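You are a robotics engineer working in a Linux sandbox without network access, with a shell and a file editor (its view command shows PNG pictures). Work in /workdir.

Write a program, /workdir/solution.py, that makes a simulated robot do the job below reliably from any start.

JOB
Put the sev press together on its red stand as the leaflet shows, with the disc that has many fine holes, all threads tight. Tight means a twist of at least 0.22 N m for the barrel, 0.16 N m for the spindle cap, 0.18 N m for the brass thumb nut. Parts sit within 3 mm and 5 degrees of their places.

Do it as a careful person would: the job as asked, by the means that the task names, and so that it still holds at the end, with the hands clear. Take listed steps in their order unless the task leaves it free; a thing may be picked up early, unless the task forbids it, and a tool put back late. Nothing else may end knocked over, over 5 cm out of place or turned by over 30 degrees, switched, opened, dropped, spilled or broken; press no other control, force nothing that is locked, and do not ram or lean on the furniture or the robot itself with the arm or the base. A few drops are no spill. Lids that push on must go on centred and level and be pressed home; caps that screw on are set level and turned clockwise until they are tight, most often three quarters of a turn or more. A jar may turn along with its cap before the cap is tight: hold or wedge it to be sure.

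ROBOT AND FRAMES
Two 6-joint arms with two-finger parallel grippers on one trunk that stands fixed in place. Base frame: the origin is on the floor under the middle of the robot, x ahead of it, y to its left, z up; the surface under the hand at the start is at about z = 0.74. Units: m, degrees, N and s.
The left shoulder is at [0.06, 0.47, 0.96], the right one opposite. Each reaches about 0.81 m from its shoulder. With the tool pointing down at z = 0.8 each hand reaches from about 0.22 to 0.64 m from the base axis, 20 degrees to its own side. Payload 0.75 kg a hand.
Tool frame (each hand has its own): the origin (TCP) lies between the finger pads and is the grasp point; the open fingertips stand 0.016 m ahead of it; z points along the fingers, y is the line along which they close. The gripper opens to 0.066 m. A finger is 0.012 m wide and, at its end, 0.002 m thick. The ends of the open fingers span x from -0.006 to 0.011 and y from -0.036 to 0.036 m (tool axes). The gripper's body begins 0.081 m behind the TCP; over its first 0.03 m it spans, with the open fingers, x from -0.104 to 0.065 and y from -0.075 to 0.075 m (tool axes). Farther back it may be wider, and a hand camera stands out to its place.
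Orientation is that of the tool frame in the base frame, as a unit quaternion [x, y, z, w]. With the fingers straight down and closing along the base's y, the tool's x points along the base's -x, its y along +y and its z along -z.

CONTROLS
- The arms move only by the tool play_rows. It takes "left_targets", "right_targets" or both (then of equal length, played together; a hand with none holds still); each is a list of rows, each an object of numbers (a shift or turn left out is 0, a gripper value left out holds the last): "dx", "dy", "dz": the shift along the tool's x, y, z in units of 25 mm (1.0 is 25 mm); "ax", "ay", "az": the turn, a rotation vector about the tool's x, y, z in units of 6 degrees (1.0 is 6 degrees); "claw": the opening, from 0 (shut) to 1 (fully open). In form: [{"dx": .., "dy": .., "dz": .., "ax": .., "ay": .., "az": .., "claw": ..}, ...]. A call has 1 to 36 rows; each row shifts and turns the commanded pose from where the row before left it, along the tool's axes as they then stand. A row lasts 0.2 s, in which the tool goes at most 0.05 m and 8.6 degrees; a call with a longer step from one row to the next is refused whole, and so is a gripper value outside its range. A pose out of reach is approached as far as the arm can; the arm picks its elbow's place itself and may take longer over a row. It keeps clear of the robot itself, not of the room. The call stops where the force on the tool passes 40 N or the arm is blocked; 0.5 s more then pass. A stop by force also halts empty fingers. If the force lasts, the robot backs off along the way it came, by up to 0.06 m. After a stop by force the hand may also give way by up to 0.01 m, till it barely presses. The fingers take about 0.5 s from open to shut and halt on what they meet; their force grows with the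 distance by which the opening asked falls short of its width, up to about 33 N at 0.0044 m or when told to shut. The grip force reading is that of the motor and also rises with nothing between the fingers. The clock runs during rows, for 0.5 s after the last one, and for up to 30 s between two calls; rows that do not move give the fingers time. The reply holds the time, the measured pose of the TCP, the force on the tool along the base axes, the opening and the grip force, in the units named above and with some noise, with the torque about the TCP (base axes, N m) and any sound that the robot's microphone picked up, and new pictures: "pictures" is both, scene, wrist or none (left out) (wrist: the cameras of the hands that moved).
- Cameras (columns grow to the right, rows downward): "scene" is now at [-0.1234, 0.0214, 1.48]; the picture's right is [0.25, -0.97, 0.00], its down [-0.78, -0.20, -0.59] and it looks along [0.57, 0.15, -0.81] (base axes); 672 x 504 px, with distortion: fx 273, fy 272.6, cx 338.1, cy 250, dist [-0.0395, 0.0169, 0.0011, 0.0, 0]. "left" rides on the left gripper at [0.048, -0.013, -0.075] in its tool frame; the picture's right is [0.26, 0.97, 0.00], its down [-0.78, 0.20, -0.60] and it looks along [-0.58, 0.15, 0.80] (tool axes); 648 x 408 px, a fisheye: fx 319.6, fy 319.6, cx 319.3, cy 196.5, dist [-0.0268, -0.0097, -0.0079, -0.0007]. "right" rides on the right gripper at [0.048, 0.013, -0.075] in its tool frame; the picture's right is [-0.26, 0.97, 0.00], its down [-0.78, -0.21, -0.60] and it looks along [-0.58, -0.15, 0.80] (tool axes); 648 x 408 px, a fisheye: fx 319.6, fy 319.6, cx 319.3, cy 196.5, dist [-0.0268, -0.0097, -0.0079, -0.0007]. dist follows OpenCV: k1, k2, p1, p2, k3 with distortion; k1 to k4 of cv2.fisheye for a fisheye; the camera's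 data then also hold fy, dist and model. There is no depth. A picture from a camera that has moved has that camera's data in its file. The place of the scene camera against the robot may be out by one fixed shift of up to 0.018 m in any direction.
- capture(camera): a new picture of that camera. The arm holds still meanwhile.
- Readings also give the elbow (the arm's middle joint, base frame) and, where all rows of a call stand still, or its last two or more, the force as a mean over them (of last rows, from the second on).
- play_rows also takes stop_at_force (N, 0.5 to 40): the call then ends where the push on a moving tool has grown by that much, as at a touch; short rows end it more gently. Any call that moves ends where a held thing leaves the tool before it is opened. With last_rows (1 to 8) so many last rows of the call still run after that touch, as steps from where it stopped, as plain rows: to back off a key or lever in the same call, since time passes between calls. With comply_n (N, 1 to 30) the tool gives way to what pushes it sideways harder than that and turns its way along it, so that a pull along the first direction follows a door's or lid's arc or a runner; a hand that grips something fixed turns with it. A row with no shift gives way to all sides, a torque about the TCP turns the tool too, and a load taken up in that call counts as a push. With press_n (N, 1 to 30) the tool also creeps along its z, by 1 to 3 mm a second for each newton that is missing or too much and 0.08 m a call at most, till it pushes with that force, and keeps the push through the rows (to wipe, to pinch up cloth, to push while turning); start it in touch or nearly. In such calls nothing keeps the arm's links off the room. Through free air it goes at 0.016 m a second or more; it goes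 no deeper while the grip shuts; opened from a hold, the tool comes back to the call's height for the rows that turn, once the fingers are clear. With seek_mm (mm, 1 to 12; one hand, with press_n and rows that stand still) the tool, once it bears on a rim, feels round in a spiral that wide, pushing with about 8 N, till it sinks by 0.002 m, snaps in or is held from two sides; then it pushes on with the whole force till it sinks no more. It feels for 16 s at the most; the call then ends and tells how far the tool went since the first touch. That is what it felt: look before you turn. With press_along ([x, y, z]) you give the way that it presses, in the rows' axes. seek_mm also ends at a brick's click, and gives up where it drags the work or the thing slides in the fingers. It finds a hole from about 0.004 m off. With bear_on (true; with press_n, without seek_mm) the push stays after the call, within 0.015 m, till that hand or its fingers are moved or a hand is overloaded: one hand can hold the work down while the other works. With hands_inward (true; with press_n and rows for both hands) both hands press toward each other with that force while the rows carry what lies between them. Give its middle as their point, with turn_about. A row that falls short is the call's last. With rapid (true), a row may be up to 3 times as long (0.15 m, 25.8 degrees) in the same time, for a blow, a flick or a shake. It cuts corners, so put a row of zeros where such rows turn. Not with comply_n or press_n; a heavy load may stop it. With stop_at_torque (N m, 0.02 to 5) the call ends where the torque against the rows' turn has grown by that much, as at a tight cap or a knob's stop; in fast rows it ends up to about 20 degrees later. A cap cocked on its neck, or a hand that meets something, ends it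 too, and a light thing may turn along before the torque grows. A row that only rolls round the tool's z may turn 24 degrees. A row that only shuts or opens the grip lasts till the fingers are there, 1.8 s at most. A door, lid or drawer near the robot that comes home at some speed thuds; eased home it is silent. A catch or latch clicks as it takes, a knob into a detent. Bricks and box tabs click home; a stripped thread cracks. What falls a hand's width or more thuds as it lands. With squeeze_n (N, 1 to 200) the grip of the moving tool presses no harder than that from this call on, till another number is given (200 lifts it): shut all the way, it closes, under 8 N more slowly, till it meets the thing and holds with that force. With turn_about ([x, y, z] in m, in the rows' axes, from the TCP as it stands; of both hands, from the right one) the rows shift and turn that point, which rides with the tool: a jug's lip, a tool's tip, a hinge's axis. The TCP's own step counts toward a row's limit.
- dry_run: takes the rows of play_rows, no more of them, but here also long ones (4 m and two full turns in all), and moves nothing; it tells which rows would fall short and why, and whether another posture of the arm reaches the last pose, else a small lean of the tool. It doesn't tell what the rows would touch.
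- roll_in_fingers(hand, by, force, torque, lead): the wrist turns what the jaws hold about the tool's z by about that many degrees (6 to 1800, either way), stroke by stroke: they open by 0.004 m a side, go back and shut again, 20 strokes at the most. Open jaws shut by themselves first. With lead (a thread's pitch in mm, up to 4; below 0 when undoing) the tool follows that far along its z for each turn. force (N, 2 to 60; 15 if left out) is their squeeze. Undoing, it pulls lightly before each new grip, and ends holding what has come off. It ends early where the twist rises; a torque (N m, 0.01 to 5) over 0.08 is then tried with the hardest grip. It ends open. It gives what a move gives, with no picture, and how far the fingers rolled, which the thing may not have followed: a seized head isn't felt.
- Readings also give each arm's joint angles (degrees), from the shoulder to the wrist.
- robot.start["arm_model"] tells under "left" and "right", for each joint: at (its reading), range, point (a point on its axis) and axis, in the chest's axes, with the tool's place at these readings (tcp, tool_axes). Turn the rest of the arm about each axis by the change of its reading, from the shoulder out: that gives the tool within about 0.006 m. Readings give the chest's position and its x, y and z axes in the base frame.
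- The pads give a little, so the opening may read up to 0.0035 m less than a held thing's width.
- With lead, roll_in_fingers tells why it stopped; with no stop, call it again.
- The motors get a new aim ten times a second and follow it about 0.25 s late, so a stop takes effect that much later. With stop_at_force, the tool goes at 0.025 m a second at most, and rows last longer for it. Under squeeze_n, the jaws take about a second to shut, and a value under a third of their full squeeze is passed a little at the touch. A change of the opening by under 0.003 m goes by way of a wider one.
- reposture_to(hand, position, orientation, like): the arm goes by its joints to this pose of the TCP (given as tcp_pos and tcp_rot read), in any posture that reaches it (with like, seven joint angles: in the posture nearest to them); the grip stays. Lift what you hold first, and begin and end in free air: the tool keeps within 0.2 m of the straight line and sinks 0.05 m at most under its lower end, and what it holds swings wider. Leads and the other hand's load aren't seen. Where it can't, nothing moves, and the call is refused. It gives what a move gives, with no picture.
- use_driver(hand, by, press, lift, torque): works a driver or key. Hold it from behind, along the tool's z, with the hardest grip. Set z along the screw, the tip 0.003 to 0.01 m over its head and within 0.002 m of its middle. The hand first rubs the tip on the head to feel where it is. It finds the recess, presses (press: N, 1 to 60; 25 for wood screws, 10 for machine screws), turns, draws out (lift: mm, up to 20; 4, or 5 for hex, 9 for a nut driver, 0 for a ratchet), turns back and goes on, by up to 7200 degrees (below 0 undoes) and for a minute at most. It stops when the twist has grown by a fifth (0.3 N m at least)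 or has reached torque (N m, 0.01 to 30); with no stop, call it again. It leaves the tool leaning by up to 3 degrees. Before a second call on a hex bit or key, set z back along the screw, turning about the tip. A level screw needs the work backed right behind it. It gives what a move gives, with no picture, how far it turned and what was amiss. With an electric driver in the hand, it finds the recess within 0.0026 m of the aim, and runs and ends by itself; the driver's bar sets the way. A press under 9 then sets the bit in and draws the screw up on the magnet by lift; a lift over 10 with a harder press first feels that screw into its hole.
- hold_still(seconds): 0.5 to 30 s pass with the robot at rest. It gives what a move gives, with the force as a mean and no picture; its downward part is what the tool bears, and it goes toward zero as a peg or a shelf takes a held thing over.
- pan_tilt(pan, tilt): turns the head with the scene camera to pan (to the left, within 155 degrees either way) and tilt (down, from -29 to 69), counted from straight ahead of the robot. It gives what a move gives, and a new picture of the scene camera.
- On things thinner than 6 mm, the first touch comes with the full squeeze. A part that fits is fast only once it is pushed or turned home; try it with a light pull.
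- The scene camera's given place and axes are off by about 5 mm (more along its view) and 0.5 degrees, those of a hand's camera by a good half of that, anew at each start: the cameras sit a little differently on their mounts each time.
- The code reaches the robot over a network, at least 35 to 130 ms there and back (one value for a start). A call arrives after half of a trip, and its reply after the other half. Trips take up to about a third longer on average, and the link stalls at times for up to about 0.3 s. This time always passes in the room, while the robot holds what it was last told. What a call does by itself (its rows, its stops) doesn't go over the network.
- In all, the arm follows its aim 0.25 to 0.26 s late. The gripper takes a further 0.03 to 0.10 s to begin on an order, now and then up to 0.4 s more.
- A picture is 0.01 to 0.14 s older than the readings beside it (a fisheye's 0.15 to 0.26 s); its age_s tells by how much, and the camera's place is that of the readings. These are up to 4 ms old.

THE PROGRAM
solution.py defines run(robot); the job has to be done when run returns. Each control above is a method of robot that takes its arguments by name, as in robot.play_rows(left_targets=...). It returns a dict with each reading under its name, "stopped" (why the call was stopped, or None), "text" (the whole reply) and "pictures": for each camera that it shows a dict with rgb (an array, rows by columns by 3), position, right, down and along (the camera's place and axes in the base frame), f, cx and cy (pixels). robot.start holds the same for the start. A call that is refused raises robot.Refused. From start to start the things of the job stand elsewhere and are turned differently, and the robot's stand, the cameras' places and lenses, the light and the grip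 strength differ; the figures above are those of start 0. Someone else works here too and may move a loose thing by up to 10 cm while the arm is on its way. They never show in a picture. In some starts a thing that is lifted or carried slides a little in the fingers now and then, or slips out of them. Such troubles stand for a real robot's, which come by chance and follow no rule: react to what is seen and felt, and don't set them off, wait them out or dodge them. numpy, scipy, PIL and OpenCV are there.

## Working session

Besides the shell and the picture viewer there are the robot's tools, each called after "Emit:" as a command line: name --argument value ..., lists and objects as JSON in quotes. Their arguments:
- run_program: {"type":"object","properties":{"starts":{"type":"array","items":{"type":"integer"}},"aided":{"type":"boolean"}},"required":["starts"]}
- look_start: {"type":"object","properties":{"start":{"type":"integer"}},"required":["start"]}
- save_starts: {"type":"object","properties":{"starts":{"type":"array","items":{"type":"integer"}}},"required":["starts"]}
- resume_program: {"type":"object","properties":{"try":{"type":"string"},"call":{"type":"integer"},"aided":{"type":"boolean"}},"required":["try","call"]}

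Start 0 reads:
time_s: 0.0
left_tcp_pos: [0.3745, 0.2432, 1.0386]
left_tcp_rot: [0.0, 1.0, 0.004, -0.005]
left_contact_force: [-0.5, 0.0, 0.0]
left_torque: [-0.05, -0.03, 0.0]
left_width: 0.0659
left_grasp_force: 0.0
left_joint angles: [35.9, 6.0, 0.0, 86.6, -0.1, 88.2, 35.8]
left_elbow: [0.1348, 0.4179, 1.2537]
right_tcp_pos: [0.3501, -0.0488, 0.9719]
right_tcp_rot: [-0.001, 1.0, -0.007, -0.005]
right_contact_force: [0.2, 0.6, 0.2]
right_torque: [0.0, -0.02, -0.03]
right_width: 0.066
right_grasp_force: 0.1
right_joint angles: [55.4, 33.4, 0.0, 57.8, 0.0, 89.7, 55.3]
right_elbow: [0.1831, -0.2907, 1.1784]
chest position: [-0.0001, 0.0001, 0.9599]
chest axes: [[1.0, 0.0, 0.0], [0.0, 1.0, 0.0], [0.0, 0.0, 1.0]]
head pan, tilt: [14.4, 53.6]
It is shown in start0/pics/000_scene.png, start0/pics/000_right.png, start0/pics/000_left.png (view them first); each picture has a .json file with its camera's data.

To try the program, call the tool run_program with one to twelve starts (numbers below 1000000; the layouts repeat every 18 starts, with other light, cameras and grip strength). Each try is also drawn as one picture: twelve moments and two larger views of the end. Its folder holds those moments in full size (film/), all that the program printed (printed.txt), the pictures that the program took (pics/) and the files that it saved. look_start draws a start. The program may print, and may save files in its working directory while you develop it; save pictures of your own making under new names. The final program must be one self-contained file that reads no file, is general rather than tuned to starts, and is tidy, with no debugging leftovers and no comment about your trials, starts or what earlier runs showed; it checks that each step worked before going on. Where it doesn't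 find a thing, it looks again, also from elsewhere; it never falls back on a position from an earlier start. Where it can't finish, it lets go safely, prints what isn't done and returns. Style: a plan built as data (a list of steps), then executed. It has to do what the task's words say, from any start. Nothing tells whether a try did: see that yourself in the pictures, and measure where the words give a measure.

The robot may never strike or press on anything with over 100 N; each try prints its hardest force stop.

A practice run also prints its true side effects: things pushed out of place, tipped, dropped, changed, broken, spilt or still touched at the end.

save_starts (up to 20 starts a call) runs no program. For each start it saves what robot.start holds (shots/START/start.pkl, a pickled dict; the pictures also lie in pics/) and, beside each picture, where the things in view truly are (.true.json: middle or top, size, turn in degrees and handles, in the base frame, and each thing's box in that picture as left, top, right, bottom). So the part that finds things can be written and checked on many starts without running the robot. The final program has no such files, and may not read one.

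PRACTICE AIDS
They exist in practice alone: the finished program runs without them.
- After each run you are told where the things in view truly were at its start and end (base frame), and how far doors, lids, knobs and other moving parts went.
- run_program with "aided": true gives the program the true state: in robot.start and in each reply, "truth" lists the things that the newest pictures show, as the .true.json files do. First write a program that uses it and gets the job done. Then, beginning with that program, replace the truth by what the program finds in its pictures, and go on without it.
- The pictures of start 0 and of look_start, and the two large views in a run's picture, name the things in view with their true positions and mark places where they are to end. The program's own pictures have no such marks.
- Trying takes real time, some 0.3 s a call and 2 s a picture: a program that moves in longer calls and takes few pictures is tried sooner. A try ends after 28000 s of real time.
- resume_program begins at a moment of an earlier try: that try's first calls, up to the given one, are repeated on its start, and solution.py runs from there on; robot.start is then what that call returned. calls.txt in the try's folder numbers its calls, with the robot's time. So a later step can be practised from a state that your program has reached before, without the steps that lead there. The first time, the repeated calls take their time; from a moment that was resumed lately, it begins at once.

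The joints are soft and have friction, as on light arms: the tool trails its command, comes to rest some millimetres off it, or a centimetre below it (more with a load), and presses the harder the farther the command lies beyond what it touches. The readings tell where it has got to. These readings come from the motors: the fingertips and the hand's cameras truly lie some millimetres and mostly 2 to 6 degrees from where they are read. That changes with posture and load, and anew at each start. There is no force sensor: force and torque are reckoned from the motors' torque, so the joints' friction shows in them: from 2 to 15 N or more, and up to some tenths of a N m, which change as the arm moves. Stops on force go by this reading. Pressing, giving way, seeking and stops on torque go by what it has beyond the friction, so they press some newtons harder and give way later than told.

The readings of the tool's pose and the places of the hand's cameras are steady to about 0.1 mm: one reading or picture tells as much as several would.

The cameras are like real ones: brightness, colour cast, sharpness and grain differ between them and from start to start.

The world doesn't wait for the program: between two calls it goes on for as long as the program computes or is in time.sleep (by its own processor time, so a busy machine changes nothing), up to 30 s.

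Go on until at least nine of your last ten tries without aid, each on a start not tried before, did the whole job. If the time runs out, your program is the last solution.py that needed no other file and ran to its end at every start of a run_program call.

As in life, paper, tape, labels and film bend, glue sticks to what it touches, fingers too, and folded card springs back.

```bash
cd /workdir; ls -laR . | head -50; cat start0/pics/*.json; nproc; free -g; python3 -c "import cv2, scipy, numpy; print(cv2.__version__, scipy.__version__, numpy.__version__)"; pip list 2>/dev/null
```

```text
.:
total 16
drwxr-xr-x  4 agent agent 4096 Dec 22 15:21 .
drwxr-xr-x 22 root  root  4096 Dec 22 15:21 ..
drwxr-xr-x  2 agent agent 4096 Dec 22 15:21 pics
drwxr-xr-x  3 agent agent 4096 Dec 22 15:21 start0

./pics:
total 8
drwxr-xr-x 2 agent agent 4096 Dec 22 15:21 .
drwxr-xr-x 4 agent agent 4096 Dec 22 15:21 ..

./start0:
total 12
drwxr-xr-x 3 agent agent 4096 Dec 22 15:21 .
drwxr-xr-x 4 agent agent 4096 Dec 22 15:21 ..
drwxr-xr-x 2 agent agent 4096 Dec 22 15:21 pics

./start0/pics:
total 1044
drwxr-xr-x 2 agent agent   4096 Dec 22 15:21 .
drwxr-xr-x 3 agent agent   4096 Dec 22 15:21 ..
-rw-r--r-- 1 agent agent    276 Jan  1  1970 000_left.json
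-rw-r--r-- 1 agent agent 283130 Jan  1  1970 000_left.png
-rw-r--r-- 1 agent agent    280 Jan  1  1970 000_right.json
-rw-r--r-- 1 agent agent 322660 Jan  1  1970 000_right.png
-rw-r--r-- 1 agent agent    269 Jan  1  1970 000_scene.json
-rw-r--r-- 1 agent agent 434351 Jan  1  1970 000_scene.png
{"position": [0.3271, 0.2297, 1.1137], "right": [-0.2553, 0.9667, 0.0121], "down": [0.7817, 0.199, 0.5911], "along": [0.5691, 0.1604, -0.8065], "f": 319.6, "cx": 319.3, "cy": 196.5, "fy": 319.6, "dist": [-0.0268, -0.0097, -0.0079, -0.0007], "model": "fisheye", "age_s": 0.227}{"position": [0.3027, -0.0351, 1.0464], "right": [0.2552, 0.9668, -0.0146], "down": [0.7811, -0.1972, 0.5924], "along": [0.5699, -0.1626, -0.8055], "f": 319.6, "cx": 319.3, "cy": 196.5, "fy": 319.6, "dist": [-0.0268, -0.0097, -0.0079, -0.0007], "model": "fisheye", "age_s": 0.194}{"position": [-0.1234, 0.0214, 1.48], "right": [0.248, -0.9688, 0.0], "down": [-0.78, -0.1997, -0.5931], "along": [0.5745, 0.1471, -0.8052], "f": 273.0, "cx": 338.1, "cy": 250.0, "fy": 272.6, "dist": [-0.0395, 0.0169, 0.0011, 0.0, 0], "model": "radial", "age_s": 0.021}2
               total        used        free      shared  buff/cache   available
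Mem:               3           0           3           0           0           3
Swap:              0           0           0
4.12.0 1.16.1 2.3.5
```

View /workdir/start0/pics/000_scene.png

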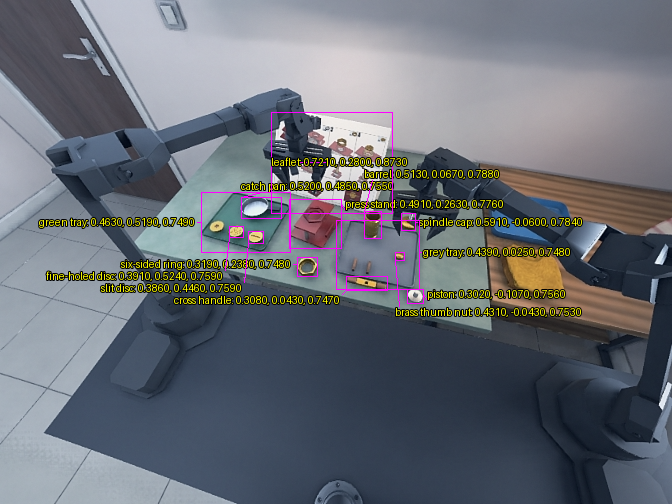

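View /workdir/start0/pics/000_right.png

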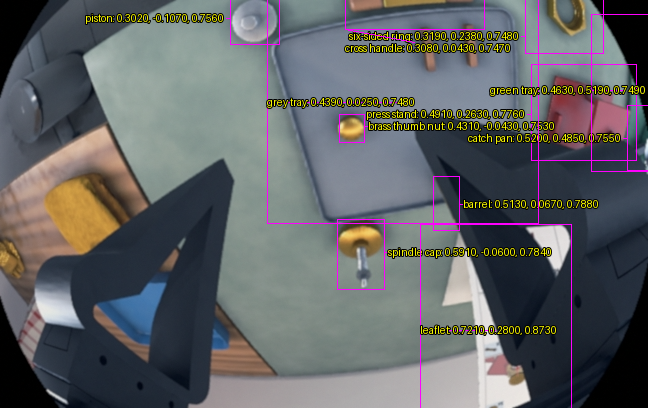

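View /workdir/start0/pics/000_left.png

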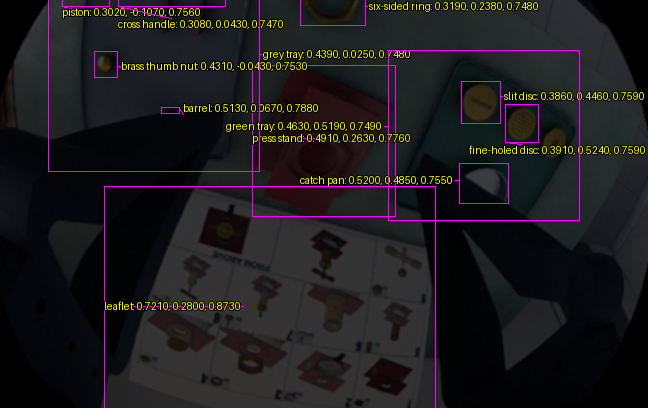

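Emit:
save_starts --starts '[0,1,2,3,4,5,6,7,8,9,10,11,12,13,14,15,16,17]'

```text
shots/0: start.pkl, pics/000_scene.true.json, pics/000_right.true.json, pics/000_left.true.json
shots/1: start.pkl, pics/000_scene.true.json, pics/000_right.true.json, pics/000_left.true.json
shots/2: start.pkl, pics/000_scene.true.json, pics/000_right.true.json, pics/000_left.true.json
shots/3: start.pkl, pics/000_scene.true.json, pics/000_right.true.json, pics/000_left.true.json
shots/4: start.pkl, pics/000_scene.true.json, pics/000_right.true.json, pics/000_left.true.json
shots/5: start.pkl, pics/000_scene.true.json, pics/000_right.true.json, pics/000_left.true.json
shots/6: start.pkl, pics/000_scene.true.json, pics/000_right.true.json, pics/000_left.true.json
shots/7: start.pkl, pics/000_scene.true.json, pics/000_right.true.json, pics/000_left.true.json
shots/8: start.pkl, pics/000_scene.true.json, pics/000_right.true.json, pics/000_left.true.json
shots/9: start.pkl, pics/000_scene.true.json, pics/000_right.true.json, pics/000_left.true.json
shots/10: start.pkl, pics/000_scene.true.json, pics/000_right.true.json, pics/000_left.true.json
shots/11: start.pkl, pics/000_scene.true.json, pics/000_right.true.json, pics/000_left.true.json
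shots/12: start.pkl, pics/000_scene.true.json, pics/000_right.true.json, pics/000_left.true.json
shots/13: start.pkl, pics/000_scene.true.json, pics/000_right.true.json, pics/000_left.true.json
shots/14: start.pkl, pics/000_scene.true.json, pics/000_right.true.json, pics/000_left.true.json
shots/15: start.pkl, pics/000_scene.true.json, pics/000_right.true.json, pics/000_left.true.json
shots/16: start.pkl, pics/000_scene.true.json, pics/000_right.true.json, pics/000_left.true.json
shots/17: start.pkl, pics/000_scene.true.json, pics/000_right.true.json, pics/000_left.true.json
```

Emit:
look_start --start 1

```text
time_s: 0.0
left_tcp_pos: [0.353, 0.0168, 0.9713]
left_tcp_rot: [0.001, 1.0, 0.008, -0.005]
left_contact_force: [0.1, 0.3, 0.1]
left_torque: [-0.06, 0.01, 0.0]
left_width: 0.0661
left_grasp_force: 0.1
left_joint angles: [57.1, 41.8, 0.0, 43.0, 0.0, 96.2, 57.0]
left_elbow: [0.1923, 0.2624, 1.1434]
right_tcp_pos: [0.3816, -0.3899, 1.0245]
right_tcp_rot: [-0.001, 1.0, 0.0, -0.005]
right_contact_force: [0.0, -0.4, -0.1]
right_torque: [0.01, 0.05, -0.01]
right_width: 0.0661
right_grasp_force: 0.0
right_joint angles: [13.9, -4.4, 0.0, 102.0, 0.1, 83.0, 13.8]
right_elbow: [0.0927, -0.4635, 1.267]
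chest position: [-0.0, 0.0001, 0.9599]
chest axes: [[1.0, 0.0, 0.0], [0.0, 1.0, 0.0], [0.0, 0.0, 1.0]]
head pan, tilt: [-0.3, 42.5]
pictures: runs/002_start1/pics/000_scene.png, runs/002_start1/pics/000_right.png, runs/002_start1/pics/000_left.png
```

View /workdir/runs/002_start1/pics/000_scene.png

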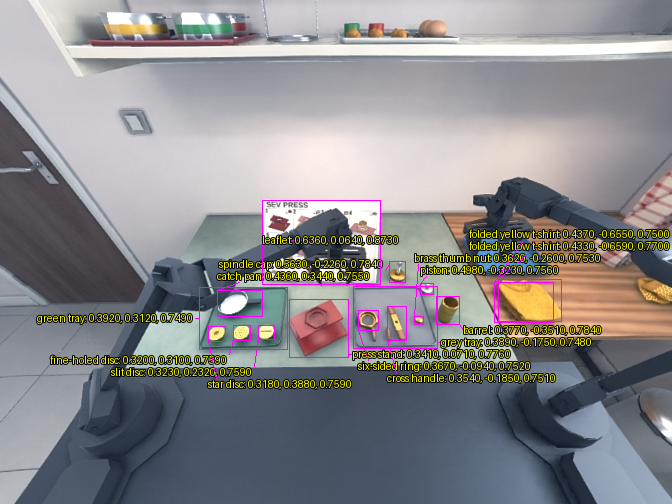

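```bash
cd /workdir; cat > tab.py <<'E'
import json,glob,collections,pickle
T=collections.defaultdict(dict)
for s in range(18):
    for f in glob.glob(f'shots/{s}/pics/*.true.json'):
        for t in json.load(open(f))['things']:
            T[t['name']][s]=t
for n,d in T.items():
    print(n)
    if len(d)<8 or 'shirt' in n: print('   ',list(d)); continue
    for s,t in d.items(): print('   ',s,t['centre'],t['size'],t['yaw'],t['tilt'],t['foot_top_z'],{k:v for k,v in t.items() if k not in('name','centre','size','yaw','tilt','foot_top_z','box')} or '')
for s in range(18):
    d=pickle.load(open(f'shots/{s}/start.pkl','rb'))
    print(s,d['left_tcp_pos'],d['right_tcp_pos'],d['head pan, tilt'],d['pictures']['scene']['position'],d['pictures']['scene']['f'],d['pictures']['left']['f'],d['chest position'])
E
python3 tab.py
python3 -c "
import cv2,numpy as np
ims=[cv2.imread(f'shots/{s}/pics/000_scene.png') for s in range(18)]
for k in range(2):
    cv2.imwrite(f'pics/all{k}.png',np.vstack([np.hstack(ims[k*9+r*3:k*9+r*3+3]) for r in range(3)]))
"
```

```text
press stand
    0 [0.491, 0.263, 0.776] [0.15, 0.132, 0.072] 169.0 0 [0.74, 0.812] 
    1 [0.341, 0.071, 0.776] [0.15, 0.132, 0.072] -61.0 0 [0.74, 0.812] 
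    2 [0.52, 0.144, 0.776] [0.15, 0.132, 0.072] -92.0 0 [0.74, 0.812] 
    3 [0.474, 0.069, 0.776] [0.15, 0.132, 0.072] -131.0 0 [0.74, 0.812] 
    4 [0.486, 0.062, 0.776] [0.15, 0.132, 0.072] -2.0 0 [0.74, 0.812] 
    5 [0.427, 0.194, 0.776] [0.15, 0.132, 0.072] -90.0 0 [0.74, 0.812] 
    6 [0.484, 0.169, 0.776] [0.15, 0.132, 0.072] -117.0 0 [0.74, 0.812] 
    7 [0.442, 0.215, 0.776] [0.15, 0.132, 0.072] -85.0 0 [0.74, 0.812] 
    8 [0.44, 0.168, 0.776] [0.15, 0.132, 0.072] -111.0 0 [0.74, 0.812] 
    9 [0.393, 0.104, 0.776] [0.15, 0.132, 0.072] 178.0 0 [0.74, 0.812] 
    10 [0.442, 0.197, 0.776] [0.15, 0.132, 0.072] 86.0 0 [0.74, 0.812] 
    11 [0.478, 0.068, 0.776] [0.15, 0.132, 0.072] -100.0 0 [0.74, 0.812] 
    12 [0.428, 0.06, 0.776] [0.15, 0.132, 0.072] -93.0 0 [0.74, 0.812] 
    13 [0.373, 0.169, 0.776] [0.15, 0.132, 0.072] 17.0 0 [0.74, 0.812] 
    14 [0.473, 0.18, 0.776] [0.15, 0.132, 0.072] -174.0 0 [0.74, 0.812] 
    15 [0.363, 0.216, 0.776] [0.15, 0.132, 0.072] 39.0 0 [0.74, 0.812] 
    16 [0.376, 0.222, 0.776] [0.15, 0.132, 0.072] -120.0 0 [0.74, 0.812] 
    17 [0.444, 0.196, 0.776] [0.15, 0.132, 0.072] 92.0 0 [0.74, 0.812] 
catch pan
    0 [0.52, 0.485, 0.755] [0.101, 0.148, 0.022] 6.0 0 [0.744, 0.766] 
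    1 [0.436, 0.344, 0.755] [0.101, 0.148, 0.022] 2.0 0 [0.744, 0.766] 
    2 [0.529, 0.483, 0.755] [0.101, 0.148, 0.022] 157.0 0 [0.744, 0.766] 
    3 [0.498, 0.362, 0.755] [0.101, 0.148, 0.022] 37.0 0 [0.744, 0.766] 
    4 [0.498, 0.328, 0.755] [0.101, 0.148, 0.022] 91.0 0 [0.744, 0.766] 
    5 [0.463, 0.565, 0.755] [0.101, 0.148, 0.022] 164.0 0 [0.744, 0.766] 
    6 [0.5, 0.426, 0.755] [0.101, 0.148, 0.022] 118.0 0 [0.744, 0.766] 
    7 [0.449, 0.533, 0.755] [0.101, 0.148, 0.022] -171.0 0 [0.744, 0.766] 
    8 [0.492, 0.415, 0.755] [0.101, 0.148, 0.022] 99.0 0 [0.744, 0.766] 
    9 [0.467, 0.367, 0.755] [0.101, 0.148, 0.022] -174.0 0 [0.744, 0.766] 
    10 [0.492, 0.459, 0.755] [0.101, 0.148, 0.022] -3.0 0 [0.744, 0.766] 
    11 [0.508, 0.34, 0.755] [0.101, 0.148, 0.022] 87.0 0 [0.744, 0.766] 
    12 [0.444, 0.298, 0.755] [0.101, 0.148, 0.022] 90.0 0 [0.744, 0.766] 
    13 [0.489, 0.467, 0.755] [0.101, 0.148, 0.022] 6.0 0 [0.744, 0.766] 
    14 [0.478, 0.453, 0.755] [0.101, 0.148, 0.022] 8.0 0 [0.744, 0.766] 
    15 [0.43, 0.428, 0.755] [0.101, 0.148, 0.022] 17.0 0 [0.744, 0.766] 
    16 [0.413, 0.537, 0.755] [0.101, 0.148, 0.022] 17.0 0 [0.744, 0.766] 
    17 [0.496, 0.431, 0.755] [0.101, 0.148, 0.022] 178.0 0 [0.744, 0.766] 
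six-sided ring
    0 [0.319, 0.238, 0.748] [0.067, 0.058, 0.016] 112.0 0 [0.74, 0.756] 
    1 [0.367, -0.094, 0.752] [0.067, 0.058, 0.016] 12.0 0 [0.744, 0.76] 
    2 [0.367, 0.154, 0.748] [0.067, 0.058, 0.016] 174.0 0 [0.74, 0.756] 
    3 [0.326, 0.102, 0.748] [0.067, 0.058, 0.016] -83.0 0 [0.74, 0.756] 
    4 [0.415, -0.087, 0.752] [0.067, 0.058, 0.016] -89.0 0 [0.744, 0.76] 
    5 [0.389, 0.05, 0.752] [0.067, 0.058, 0.016] -90.0 0 [0.744, 0.76] 
    6 [0.308, 0.083, 0.748] [0.067, 0.058, 0.016] -107.0 0 [0.74, 0.756] 
    7 [0.434, -0.051, 0.752] [0.067, 0.058, 0.016] -17.0 0 [0.744, 0.76] 
    8 [0.417, -0.062, 0.752] [0.067, 0.058, 0.016] -177.0 0 [0.744, 0.76] 
    9 [0.439, -0.1, 0.752] [0.067, 0.058, 0.016] -90.0 0 [0.744, 0.76] 
    10 [0.302, 0.225, 0.748] [0.067, 0.058, 0.016] 88.0 0 [0.74, 0.756] 
    11 [0.328, 0.12, 0.748] [0.067, 0.058, 0.016] 85.0 0 [0.74, 0.756] 
    12 [0.288, 0.077, 0.748] [0.067, 0.058, 0.016] -165.0 0 [0.74, 0.756] 
    13 [0.439, 0.0, 0.752] [0.067, 0.058, 0.016] -90.0 0 [0.744, 0.76] 
    14 [0.439, 0.0, 0.752] [0.067, 0.058, 0.016] -90.0 0 [0.744, 0.76] 
    15 [0.368, 0.051, 0.752] [0.067, 0.058, 0.016] -91.0 0 [0.744, 0.76] 
    16 [0.538, -0.041, 0.748] [0.067, 0.058, 0.016] -180.0 0 [0.74, 0.756] 
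    17 [0.439, 0.0, 0.752] [0.067, 0.058, 0.016] -90.0 0 [0.744, 0.76] 
fine-holed disc
    0 [0.391, 0.524, 0.759] [0.049, 0.049, 0.002] -94.0 0 [0.758, 0.76] 
    1 [0.32, 0.31, 0.759] [0.049, 0.049, 0.002] -88.0 0 [0.758, 0.76] 
    2 [0.417, 0.383, 0.759] [0.049, 0.049, 0.002] -84.0 0 [0.758, 0.76] 
    3 [0.376, 0.313, 0.759] [0.049, 0.049, 0.002] -89.0 0 [0.758, 0.76] 
    4 [0.358, 0.322, 0.759] [0.049, 0.049, 0.002] -86.0 0 [0.758, 0.76] 
    5 [0.318, 0.475, 0.759] [0.049, 0.049, 0.002] -93.0 0 [0.758, 0.76] 
    6 [0.367, 0.415, 0.759] [0.049, 0.049, 0.002] -90.0 0 [0.758, 0.76] 
    7 [0.328, 0.485, 0.759] [0.049, 0.049, 0.002] -84.0 0 [0.758, 0.76] 
    8 [0.362, 0.414, 0.759] [0.049, 0.049, 0.002] -89.0 0 [0.758, 0.76] 
    9 [0.364, 0.328, 0.759] [0.049, 0.049, 0.002] -86.0 0 [0.758, 0.76] 
    10 [0.374, 0.435, 0.759] [0.049, 0.049, 0.002] -93.0 0 [0.758, 0.76] 
    11 [0.373, 0.333, 0.759] [0.049, 0.049, 0.002] -95.0 0 [0.758, 0.76] 
    12 [0.305, 0.288, 0.759] [0.049, 0.049, 0.002] -74.0 0 [0.758, 0.76] 
    13 [0.376, 0.425, 0.759] [0.049, 0.049, 0.002] -84.0 0 [0.758, 0.76] 
    14 [0.367, 0.405, 0.759] [0.049, 0.049, 0.002] -82.0 0 [0.758, 0.76] 
    15 [0.322, 0.46, 0.759] [0.049, 0.049, 0.002] -87.0 0 [0.758, 0.76] 
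    16 [0.311, 0.472, 0.759] [0.049, 0.049, 0.002] -73.0 0 [0.758, 0.76] 
    17 [0.389, 0.436, 0.759] [0.049, 0.049, 0.002] -94.0 0 [0.758, 0.76] 
piston
    0 [0.302, -0.107, 0.756] [0.043, 0.043, 0.032] 86.0 0 [0.74, 0.772] 
    1 [0.498, -0.323, 0.756] [0.043, 0.043, 0.032] 160.0 0 [0.74, 0.772] 
    2 [0.642, -0.181, 0.756] [0.043, 0.043, 0.032] -104.0 0 [0.74, 0.772] 
    3 [0.619, -0.248, 0.756] [0.043, 0.043, 0.032] 150.0 0 [0.74, 0.772] 
    4 [0.58, -0.189, 0.756] [0.043, 0.043, 0.032] -176.0 0 [0.74, 0.772] 
    5 [0.394, -0.03, 0.76] [0.043, 0.043, 0.032] -90.0 0 [0.744, 0.776] 
    6 [0.371, -0.125, 0.76] [0.043, 0.043, 0.032] -82.0 0 [0.744, 0.776] 
    7 [0.331, -0.209, 0.756] [0.043, 0.043, 0.032] -134.0 0 [0.74, 0.772] 
    8 [0.535, -0.232, 0.756] [0.043, 0.043, 0.032] 62.0 0 [0.74, 0.772] 
    9 [0.513, 0.109, 0.756] [0.043, 0.043, 0.032] -103.0 0 [0.74, 0.772] 
    10 [0.592, -0.109, 0.756] [0.043, 0.043, 0.032] 22.0 0 [0.74, 0.772] 
    11 [0.487, -0.249, 0.76] [0.043, 0.043, 0.032] -9.0 0 [0.744, 0.776] 
    12 [0.421, -0.353, 0.756] [0.043, 0.043, 0.032] -132.0 0 [0.74, 0.772] 
    13 [0.403, -0.156, 0.76] [0.043, 0.043, 0.032] 155.0 0 [0.744, 0.776] 
    14 [0.293, -0.151, 0.756] [0.043, 0.043, 0.032] 71.0 0 [0.74, 0.772] 
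    15 [0.541, -0.079, 0.756] [0.043, 0.043, 0.032] 34.0 0 [0.74, 0.772] 
    16 [0.463, 0.034, 0.76] [0.043, 0.043, 0.032] -141.0 0 [0.744, 0.776] 
    17 [0.469, 0.074, 0.756] [0.043, 0.043, 0.032] -4.0 0 [0.74, 0.772] 
cross handle
    0 [0.308, 0.043, 0.747] [0.124, 0.02, 0.014] -91.0 0 [0.74, 0.754] 
    1 [0.354, -0.185, 0.751] [0.124, 0.02, 0.014] 9.0 0 [0.744, 0.758] 
    2 [0.417, -0.166, 0.756] [0.124, 0.02, 0.014] -20.0 5 [0.744, 0.768] 
    3 [0.402, -0.25, 0.751] [0.124, 0.02, 0.014] -25.0 0 [0.744, 0.758] 
    4 [0.315, -0.168, 0.757] [0.124, 0.02, 0.014] 97.0 8 [0.744, 0.771] 
    5 [0.363, -0.101, 0.751] [0.124, 0.02, 0.014] -166.0 0 [0.744, 0.758] 
    6 [0.306, 0.21, 0.747] [0.124, 0.02, 0.014] 86.0 0 [0.74, 0.754] 
    7 [0.354, -0.036, 0.751] [0.124, 0.02, 0.014] 77.0 0 [0.744, 0.758] 
    8 [0.329, -0.072, 0.759] [0.124, 0.02, 0.014] 82.0 4 [0.751, 0.767] 
    9 [0.306, -0.046, 0.747] [0.124, 0.02, 0.014] 91.0 0 [0.74, 0.754] 
    10 [0.55, 0.07, 0.755] [0.124, 0.02, 0.014] -103.0 9 [0.74, 0.77] 
    11 [0.359, -0.303, 0.756] [0.124, 0.02, 0.014] 100.0 8 [0.74, 0.771] 
    12 [0.293, -0.296, 0.756] [0.124, 0.02, 0.014] 66.0 5 [0.744, 0.768] 
    13 [0.309, -0.075, 0.747] [0.124, 0.02, 0.014] 85.0 0 [0.74, 0.754] 
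    14 [0.364, -0.03, 0.76] [0.124, 0.02, 0.014] -90.0 0 [0.753, 0.767] 
    15 [0.293, 0.022, 0.76] [0.124, 0.02, 0.014] -91.0 0 [0.753, 0.767] 
    16 [0.386, -0.015, 0.751] [0.124, 0.02, 0.014] 84.0 0 [0.744, 0.758] 
    17 [0.34, -0.214, 0.75] [0.124, 0.02, 0.014] -12.0 90 [0.74, 0.76] 
barrel
    0 [0.513, 0.067, 0.788] [0.05, 0.05, 0.088] 91.0 0 [0.744, 0.832] 
    1 [0.377, -0.351, 0.784] [0.05, 0.05, 0.088] -34.0 0 [0.74, 0.828] 
    2 [0.492, -0.038, 0.788] [0.05, 0.05, 0.088] 112.0 0 [0.744, 0.832] 
    3 [0.514, -0.11, 0.788] [0.05, 0.05, 0.088] -90.0 0 [0.744, 0.832] 
    4 [0.345, 0.118, 0.784] [0.05, 0.05, 0.088] -176.0 0 [0.74, 0.828] 
    5 [0.569, -0.069, 0.784] [0.05, 0.05, 0.088] 15.0 0 [0.74, 0.828] 
    6 [0.415, -0.017, 0.788] [0.05, 0.05, 0.088] -39.0 0 [0.744, 0.832] 
    7 [0.285, 0.213, 0.784] [0.05, 0.05, 0.088] -152.0 0 [0.74, 0.828] 
    8 [0.509, 0.014, 0.788] [0.05, 0.05, 0.088] -54.0 0 [0.744, 0.832] 
    9 [0.618, -0.194, 0.784] [0.05, 0.05, 0.088] 99.0 0 [0.74, 0.828] 
    10 [0.491, -0.241, 0.784] [0.05, 0.05, 0.088] -12.0 0 [0.74, 0.828] 
    11 [0.59, -0.216, 0.784] [0.05, 0.05, 0.088] 168.0 0 [0.74, 0.828] 
    12 [0.448, -0.102, 0.788] [0.05, 0.05, 0.088] -18.0 0 [0.744, 0.832] 
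    13 [0.438, -0.245, 0.784] [0.05, 0.05, 0.088] -65.0 0 [0.74, 0.828] 
    14 [0.518, -0.026, 0.788] [0.05, 0.05, 0.088] 80.0 0 [0.744, 0.832] 
    15 [0.292, -0.208, 0.784] [0.05, 0.05, 0.088] -162.0 0 [0.74, 0.828] 
    16 [0.27, -0.198, 0.784] [0.05, 0.05, 0.088] -61.0 0 [0.74, 0.828] 
    17 [0.627, -0.129, 0.784] [0.05, 0.05, 0.088] -168.0 0 [0.74, 0.828] 
spindle cap
    0 [0.591, -0.06, 0.784] [0.058, 0.058, 0.087] -177.0 0 [0.74, 0.827] 
    1 [0.563, -0.226, 0.784] [0.058, 0.058, 0.087] -120.0 0 [0.74, 0.827] 
    2 [0.562, -0.294, 0.784] [0.058, 0.058, 0.087] 137.0 0 [0.74, 0.827] 
    3 [0.352, -0.359, 0.784] [0.058, 0.058, 0.087] -53.0 0 [0.74, 0.827] 
    4 [0.434, -0.175, 0.788] [0.058, 0.058, 0.087] -105.0 0 [0.744, 0.831] 
    5 [0.432, -0.198, 0.784] [0.058, 0.058, 0.087] -151.0 0 [0.74, 0.827] 
    6 [0.578, -0.244, 0.784] [0.058, 0.058, 0.087] 126.0 0 [0.74, 0.827] 
    7 [0.548, -0.123, 0.784] [0.058, 0.058, 0.087] -34.0 0 [0.74, 0.827] 
    8 [0.362, -0.245, 0.784] [0.058, 0.058, 0.087] 16.0 0 [0.74, 0.827] 
    9 [0.543, -0.352, 0.784] [0.058, 0.058, 0.087] -124.0 0 [0.74, 0.827] 
    10 [0.514, -0.049, 0.788] [0.058, 0.058, 0.087] 96.0 0 [0.744, 0.831] 
    11 [0.46, -0.347, 0.784] [0.058, 0.058, 0.087] 174.0 0 [0.74, 0.827] 
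    12 [0.433, -0.197, 0.788] [0.058, 0.058, 0.087] -166.0 0 [0.744, 0.831] 
    13 [0.625, -0.13, 0.784] [0.058, 0.058, 0.087] -96.0 0 [0.74, 0.827] 
    14 [0.463, -0.116, 0.788] [0.058, 0.058, 0.087] -90.0 0 [0.744, 0.831] 
    15 [0.378, -0.098, 0.788] [0.058, 0.058, 0.087] 103.0 0 [0.744, 0.831] 
    16 [0.459, -0.095, 0.788] [0.058, 0.058, 0.087] -90.0 0 [0.744, 0.831] 
    17 [0.509, -0.254, 0.784] [0.058, 0.058, 0.087] -4.0 0 [0.74, 0.827] 
brass thumb nut
    0 [0.431, -0.043, 0.753] [0.026, 0.026, 0.018] -105.0 0 [0.744, 0.762] 
    1 [0.362, -0.26, 0.753] [0.026, 0.026, 0.018] 77.0 0 [0.744, 0.762] 
    2 [0.537, -0.19, 0.753] [0.026, 0.026, 0.018] 33.0 0 [0.744, 0.762] 
    3 [0.296, -0.009, 0.749] [0.026, 0.026, 0.018] 144.0 0 [0.74, 0.758] 
    4 [0.514, -0.352, 0.749] [0.026, 0.026, 0.018] -157.0 0 [0.74, 0.758] 
    5 [0.319, 0.192, 0.749] [0.026, 0.026, 0.018] -48.0 0 [0.74, 0.758] 
    6 [0.467, -0.165, 0.753] [0.026, 0.026, 0.018] -32.0 0 [0.744, 0.762] 
    7 [0.433, -0.195, 0.749] [0.026, 0.026, 0.018] 28.0 0 [0.74, 0.758] 
    8 [0.582, -0.074, 0.749] [0.026, 0.026, 0.018] -148.0 0 [0.74, 0.758] 
    9 [0.294, -0.257, 0.749] [0.026, 0.026, 0.018] -159.0 0 [0.74, 0.758] 
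    10 [0.393, -0.127, 0.753] [0.026, 0.026, 0.018] -104.0 0 [0.744, 0.762] 
    11 [0.326, -0.01, 0.749] [0.026, 0.026, 0.018] 68.0 0 [0.74, 0.758] 
    12 [0.372, -0.067, 0.753] [0.026, 0.026, 0.018] -2.0 0 [0.744, 0.762] 
    13 [0.507, 0.102, 0.749] [0.026, 0.026, 0.018] 167.0 180 [0.74, 0.758] 
    14 [0.348, 0.133, 0.749] [0.026, 0.026, 0.018] 2.0 0 [0.74, 0.758] 
    15 [0.431, -0.205, 0.749] [0.026, 0.026, 0.018] -80.0 0 [0.74, 0.758] 
    16 [0.47, -0.199, 0.749] [0.026, 0.026, 0.018] -173.0 0 [0.74, 0.758] 
    17 [0.352, -0.08, 0.753] [0.026, 0.026, 0.018] -61.0 0 [0.744, 0.762] 
grey tray
    0 [0.439, 0.025, 0.748] [0.25, 0.23, 0.016] -90.0 0 [0.74, 0.756] 
    1 [0.389, -0.175, 0.748] [0.25, 0.23, 0.016] -90.0 0 [0.74, 0.756] 
    2 [0.489, -0.125, 0.748] [0.25, 0.23, 0.016] -90.0 0 [0.74, 0.756] 
    3 [0.439, -0.175, 0.748] [0.25, 0.23, 0.016] -90.0 0 [0.74, 0.756] 
    4 [0.417, -0.162, 0.748] [0.25, 0.23, 0.016] -89.0 0 [0.74, 0.756] 
    5 [0.389, -0.025, 0.748] [0.25, 0.23, 0.016] -90.0 0 [0.74, 0.756] 
    6 [0.439, -0.075, 0.748] [0.25, 0.23, 0.016] -90.0 0 [0.74, 0.756] 
    7 [0.386, -0.019, 0.748] [0.25, 0.23, 0.016] -91.0 0 [0.74, 0.756] 
    8 [0.439, -0.075, 0.748] [0.25, 0.23, 0.016] -90.0 0 [0.74, 0.756] 
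    9 [0.439, -0.175, 0.748] [0.25, 0.23, 0.016] -90.0 0 [0.74, 0.756] 
    10 [0.439, -0.075, 0.748] [0.25, 0.23, 0.016] -90.0 0 [0.74, 0.756] 
    11 [0.439, -0.175, 0.748] [0.25, 0.23, 0.016] -90.0 0 [0.74, 0.756] 
    12 [0.389, -0.175, 0.748] [0.25, 0.23, 0.016] -90.0 0 [0.74, 0.756] 
    13 [0.439, -0.075, 0.748] [0.25, 0.23, 0.016] -90.0 0 [0.74, 0.756] 
    14 [0.439, -0.075, 0.748] [0.25, 0.23, 0.016] -90.0 0 [0.74, 0.756] 
    15 [0.368, -0.024, 0.748] [0.25, 0.23, 0.016] -91.0 0 [0.74, 0.756] 
    16 [0.389, -0.025, 0.748] [0.25, 0.23, 0.016] -90.0 0 [0.74, 0.756] 
    17 [0.439, -0.075, 0.748] [0.25, 0.23, 0.016] -90.0 0 [0.74, 0.756] 
slit disc
    0 [0.386, 0.446, 0.759] [0.049, 0.049, 0.002] -94.0 0 [0.758, 0.76] 
    1 [0.323, 0.232, 0.759] [0.049, 0.049, 0.002] -88.0 0 [0.758, 0.76] 
    2 [0.425, 0.306, 0.759] [0.049, 0.049, 0.002] -84.0 0 [0.758, 0.76] 
    3 [0.377, 0.235, 0.759] [0.049, 0.049, 0.002] -89.0 0 [0.758, 0.76] 
    4 [0.364, 0.244, 0.759] [0.049, 0.049, 0.002] -86.0 0 [0.758, 0.76] 
    5 [0.314, 0.397, 0.759] [0.049, 0.049, 0.002] -93.0 0 [0.758, 0.76] 
    6 [0.367, 0.337, 0.759] [0.049, 0.049, 0.002] -90.0 0 [0.758, 0.76] 
    7 [0.337, 0.407, 0.759] [0.049, 0.049, 0.002] -84.0 0 [0.758, 0.76] 
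    8 [0.363, 0.336, 0.759] [0.049, 0.049, 0.002] -89.0 0 [0.758, 0.76] 
    9 [0.369, 0.25, 0.759] [0.049, 0.049, 0.002] -86.0 0 [0.758, 0.76] 
    10 [0.369, 0.357, 0.759] [0.049, 0.049, 0.002] -93.0 0 [0.758, 0.76] 
    11 [0.366, 0.255, 0.759] [0.049, 0.049, 0.002] -95.0 0 [0.758, 0.76] 
    12 [0.326, 0.212, 0.759] [0.049, 0.049, 0.002] -74.0 0 [0.758, 0.76] 
    13 [0.384, 0.347, 0.759] [0.049, 0.049, 0.002] -84.0 0 [0.758, 0.76] 
    14 [0.378, 0.328, 0.759] [0.049, 0.049, 0.002] -82.0 0 [0.758, 0.76] 
    15 [0.326, 0.382, 0.759] [0.049, 0.049, 0.002] -87.0 0 [0.758, 0.76] 
    16 [0.335, 0.398, 0.759] [0.049, 0.049, 0.002] -73.0 0 [0.758, 0.76] 
    17 [0.383, 0.358, 0.759] [0.049, 0.049, 0.002] -94.0 0 [0.758, 0.76] 
leaflet
    0 [0.721, 0.28, 0.873] [0.42, 0.193, 0.265] -96.0 0 [0.74, 1.005] 
    1 [0.636, 0.064, 0.873] [0.42, 0.193, 0.265] -94.0 0 [0.74, 1.005] 
    4 [0.696, 0.089, 0.873] [0.42, 0.193, 0.265] -93.0 0 [0.74, 1.005] 
    5 [0.671, 0.194, 0.873] [0.42, 0.193, 0.265] -91.0 0 [0.74, 1.005] 
    6 [0.722, 0.19, 0.873] [0.42, 0.193, 0.265] -93.0 0 [0.74, 1.005] 
    7 [0.671, 0.27, 0.873] [0.42, 0.193, 0.265] -87.0 0 [0.74, 1.005] 
    8 [0.717, 0.229, 0.873] [0.42, 0.193, 0.265] -85.0 0 [0.74, 1.005] 
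    9 [0.716, 0.129, 0.873] [0.42, 0.193, 0.265] -96.0 0 [0.74, 1.005] 
    11 [0.715, 0.093, 0.873] [0.42, 0.193, 0.265] -88.0 0 [0.74, 1.005] 
    12 [0.673, 0.054, 0.873] [0.42, 0.193, 0.265] -102.0 0 [0.74, 1.005] 
    13 [0.704, 0.149, 0.873] [0.42, 0.193, 0.265] -95.0 0 [0.74, 1.005] 
    14 [0.722, 0.12, 0.873] [0.42, 0.193, 0.265] -98.0 0 [0.74, 1.005] 
    15 [0.652, 0.256, 0.873] [0.42, 0.193, 0.265] -87.0 0 [0.74, 1.005] 
    16 [0.666, 0.254, 0.873] [0.42, 0.193, 0.265] -84.0 0 [0.74, 1.005] 
    17 [0.707, 0.167, 0.873] [0.42, 0.193, 0.265] -88.0 0 [0.74, 1.005] 
green tray
    0 [0.463, 0.519, 0.749] [0.25, 0.23, 0.018] -94.0 0 [0.74, 0.758] 
    1 [0.392, 0.312, 0.749] [0.25, 0.23, 0.018] -88.0 0 [0.74, 0.758] 
    3 [0.448, 0.314, 0.749] [0.25, 0.23, 0.018] -89.0 0 [0.74, 0.758] 
    4 [0.43, 0.327, 0.749] [0.25, 0.23, 0.018] -86.0 0 [0.74, 0.758] 
    5 [0.39, 0.472, 0.749] [0.25, 0.23, 0.018] -93.0 0 [0.74, 0.758] 
    6 [0.439, 0.415, 0.749] [0.25, 0.23, 0.018] -90.0 0 [0.74, 0.758] 
    8 [0.434, 0.415, 0.749] [0.25, 0.23, 0.018] -89.0 0 [0.74, 0.758] 
    9 [0.436, 0.332, 0.749] [0.25, 0.23, 0.018] -86.0 0 [0.74, 0.758] 
    10 [0.445, 0.431, 0.749] [0.25, 0.23, 0.018] -93.0 0 [0.74, 0.758] 
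    11 [0.445, 0.326, 0.749] [0.25, 0.23, 0.018] -95.0 0 [0.74, 0.758] 
    12 [0.374, 0.307, 0.749] [0.25, 0.23, 0.018] -74.0 0 [0.74, 0.758] 
    13 [0.448, 0.432, 0.749] [0.25, 0.23, 0.018] -84.0 0 [0.74, 0.758] 
    15 [0.394, 0.463, 0.749] [0.25, 0.23, 0.018] -87.0 0 [0.74, 0.758] 
    16 [0.38, 0.494, 0.749] [0.25, 0.23, 0.018] -73.0 0 [0.74, 0.758] 
    17 [0.461, 0.431, 0.749] [0.25, 0.23, 0.018] -94.0 0 [0.74, 0.758] 
folded yellow t-shirt
    [1, 7]
star disc
    1 [0.318, 0.388, 0.759] [0.049, 0.049, 0.002] -88.0 0 [0.758, 0.76] 
    3 [0.375, 0.391, 0.759] [0.049, 0.049, 0.002] -89.0 0 [0.758, 0.76] 
    4 [0.353, 0.4, 0.759] [0.049, 0.049, 0.002] -86.0 0 [0.758, 0.76] 
    5 [0.321, 0.553, 0.759] [0.049, 0.049, 0.002] -93.0 0 [0.758, 0.76] 
    6 [0.367, 0.493, 0.759] [0.049, 0.049, 0.002] -90.0 0 [0.758, 0.76] 
    8 [0.36, 0.492, 0.759] [0.049, 0.049, 0.002] -89.0 0 [0.758, 0.76] 
    9 [0.359, 0.405, 0.759] [0.049, 0.049, 0.002] -86.0 0 [0.758, 0.76] 
    11 [0.38, 0.411, 0.759] [0.049, 0.049, 0.002] -95.0 0 [0.758, 0.76] 
    12 [0.283, 0.363, 0.759] [0.049, 0.049, 0.002] -74.0 0 [0.758, 0.76] 
    13 [0.368, 0.502, 0.759] [0.049, 0.049, 0.002] -84.0 0 [0.758, 0.76] 
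    15 [0.319, 0.538, 0.759] [0.049, 0.049, 0.002] -87.0 0 [0.758, 0.76] 
    16 [0.288, 0.546, 0.759] [0.049, 0.049, 0.002] -73.0 0 [0.758, 0.76] 
0 [0.3745, 0.2432, 1.0386] [0.3501, -0.0488, 0.9719] [14.4, 53.6] [-0.1234  0.0214  1.48  ] 273.0 319.6 [-0.0001, 0.0001, 0.9599]
1 [0.353, 0.0168, 0.9713] [0.3816, -0.3899, 1.0245] [-0.3, 42.5] [-1.0780e-01 -6.0000e-04  1.4981e+00] 261.5 319.6 [-0.0, 0.0001, 0.9599]
2 [0.2718, 0.1017, 1.082] [0.3296, -0.1293, 1.0536] [-8.2, 42.4] [-0.1087 -0.0143  1.4983] 274.6 319.6 [0.0002, 0.0, 0.96]
3 [0.3318, 0.124, 1.044] [0.3601, -0.2128, 1.0302] [7.2, 51.7] [-0.1189  0.0111  1.483 ] 290.2 319.6 [0.0001, 0.0001, 0.96]
4 [0.3381, 0.1029, 0.9727] [0.3994, -0.2333, 1.0055] [5.1, 45.8] [-0.1117  0.0085  1.4925] 351.6 319.6 [-0.0002, 0.0002, 0.96]
5 [0.3391, 0.2453, 1.0008] [0.3459, -0.0739, 0.972] [19.6, 55.6] [-0.1283  0.028   1.4771] 325.3 319.6 [0.0, -0.0001, 0.9601]
6 [0.3885, 0.1543, 0.9729] [0.2621, -0.1246, 1.0944] [13.7, 43.7] [-0.1119  0.0232  1.496 ] 267.6 319.6 [-0.0, -0.0, 0.9598]
7 [0.3137, 0.165, 1.0527] [0.3889, -0.1532, 0.9727] [6.6, 54.1] [-0.1219  0.0097  1.4793] 321.6 319.6 [-0.0001, -0.0001, 0.96]
8 [0.3192, 0.1541, 1.0374] [0.2756, -0.09, 1.0623] [2.6, 55.5] [-0.1233  0.0037  1.4773] 279.9 319.6 [0.0, -0.0002, 0.9602]
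9 [0.3327, 0.122, 1.0184] [0.3685, -0.1977, 1.0365] [2.3, 52.2] [-0.1189  0.0035  1.4822] 358.1 319.6 [-0.0001, 0.0002, 0.9601]
10 [0.3077, 0.1748, 1.0758] [0.3408, -0.0945, 0.9733] [17.3, 49.0] [-0.1192  0.0273  1.4871] 264.7 319.6 [0.0, -0.0001, 0.96]
11 [0.3292, 0.1302, 1.06] [0.3519, -0.226, 0.9962] [6.7, 59.1] [-0.1289  0.0092  1.4722] 309.6 319.6 [-0.0, 0.0, 0.96]
12 [0.3364, 0.1101, 1.0256] [0.3397, -0.244, 1.0996] [-10.4, 52.8] [-0.121  -0.0159  1.4813] 320.1 319.6 [-0.0001, -0.0001, 0.96]
13 [0.3932, 0.1441, 0.9729] [0.3242, -0.1427, 1.0086] [12.1, 45.2] [-0.1128  0.0202  1.4936] 272.2 319.6 [0.0, -0.0001, 0.9601]
14 [0.2634, 0.122, 1.0783] [0.348, -0.0662, 1.0014] [23.7, 62.0] [-0.1389  0.0299  1.4682] 291.7 319.6 [0.0001, -0.0001, 0.9599]
15 [0.3682, 0.1985, 1.0192] [0.3343, -0.1166, 1.0185] [9.3, 45.1] [-0.1119  0.0156  1.4935] 271.0 319.6 [-0.0001, 0.0001, 0.9601]
16 [0.3676, 0.1994, 1.0321] [0.3248, -0.1403, 1.0291] [7.4, 60.7] [-0.1313  0.0098  1.4699] 283.4 319.6 [0.0001, -0.0001, 0.9599]
17 [0.3231, 0.1451, 1.0214] [0.3275, -0.1347, 1.0599] [-0.3, 59.1] [-1.2830e-01 -5.0000e-04  1.4721e+00] 335.1 319.6 [0.0001, 0.0, 0.9602]
```

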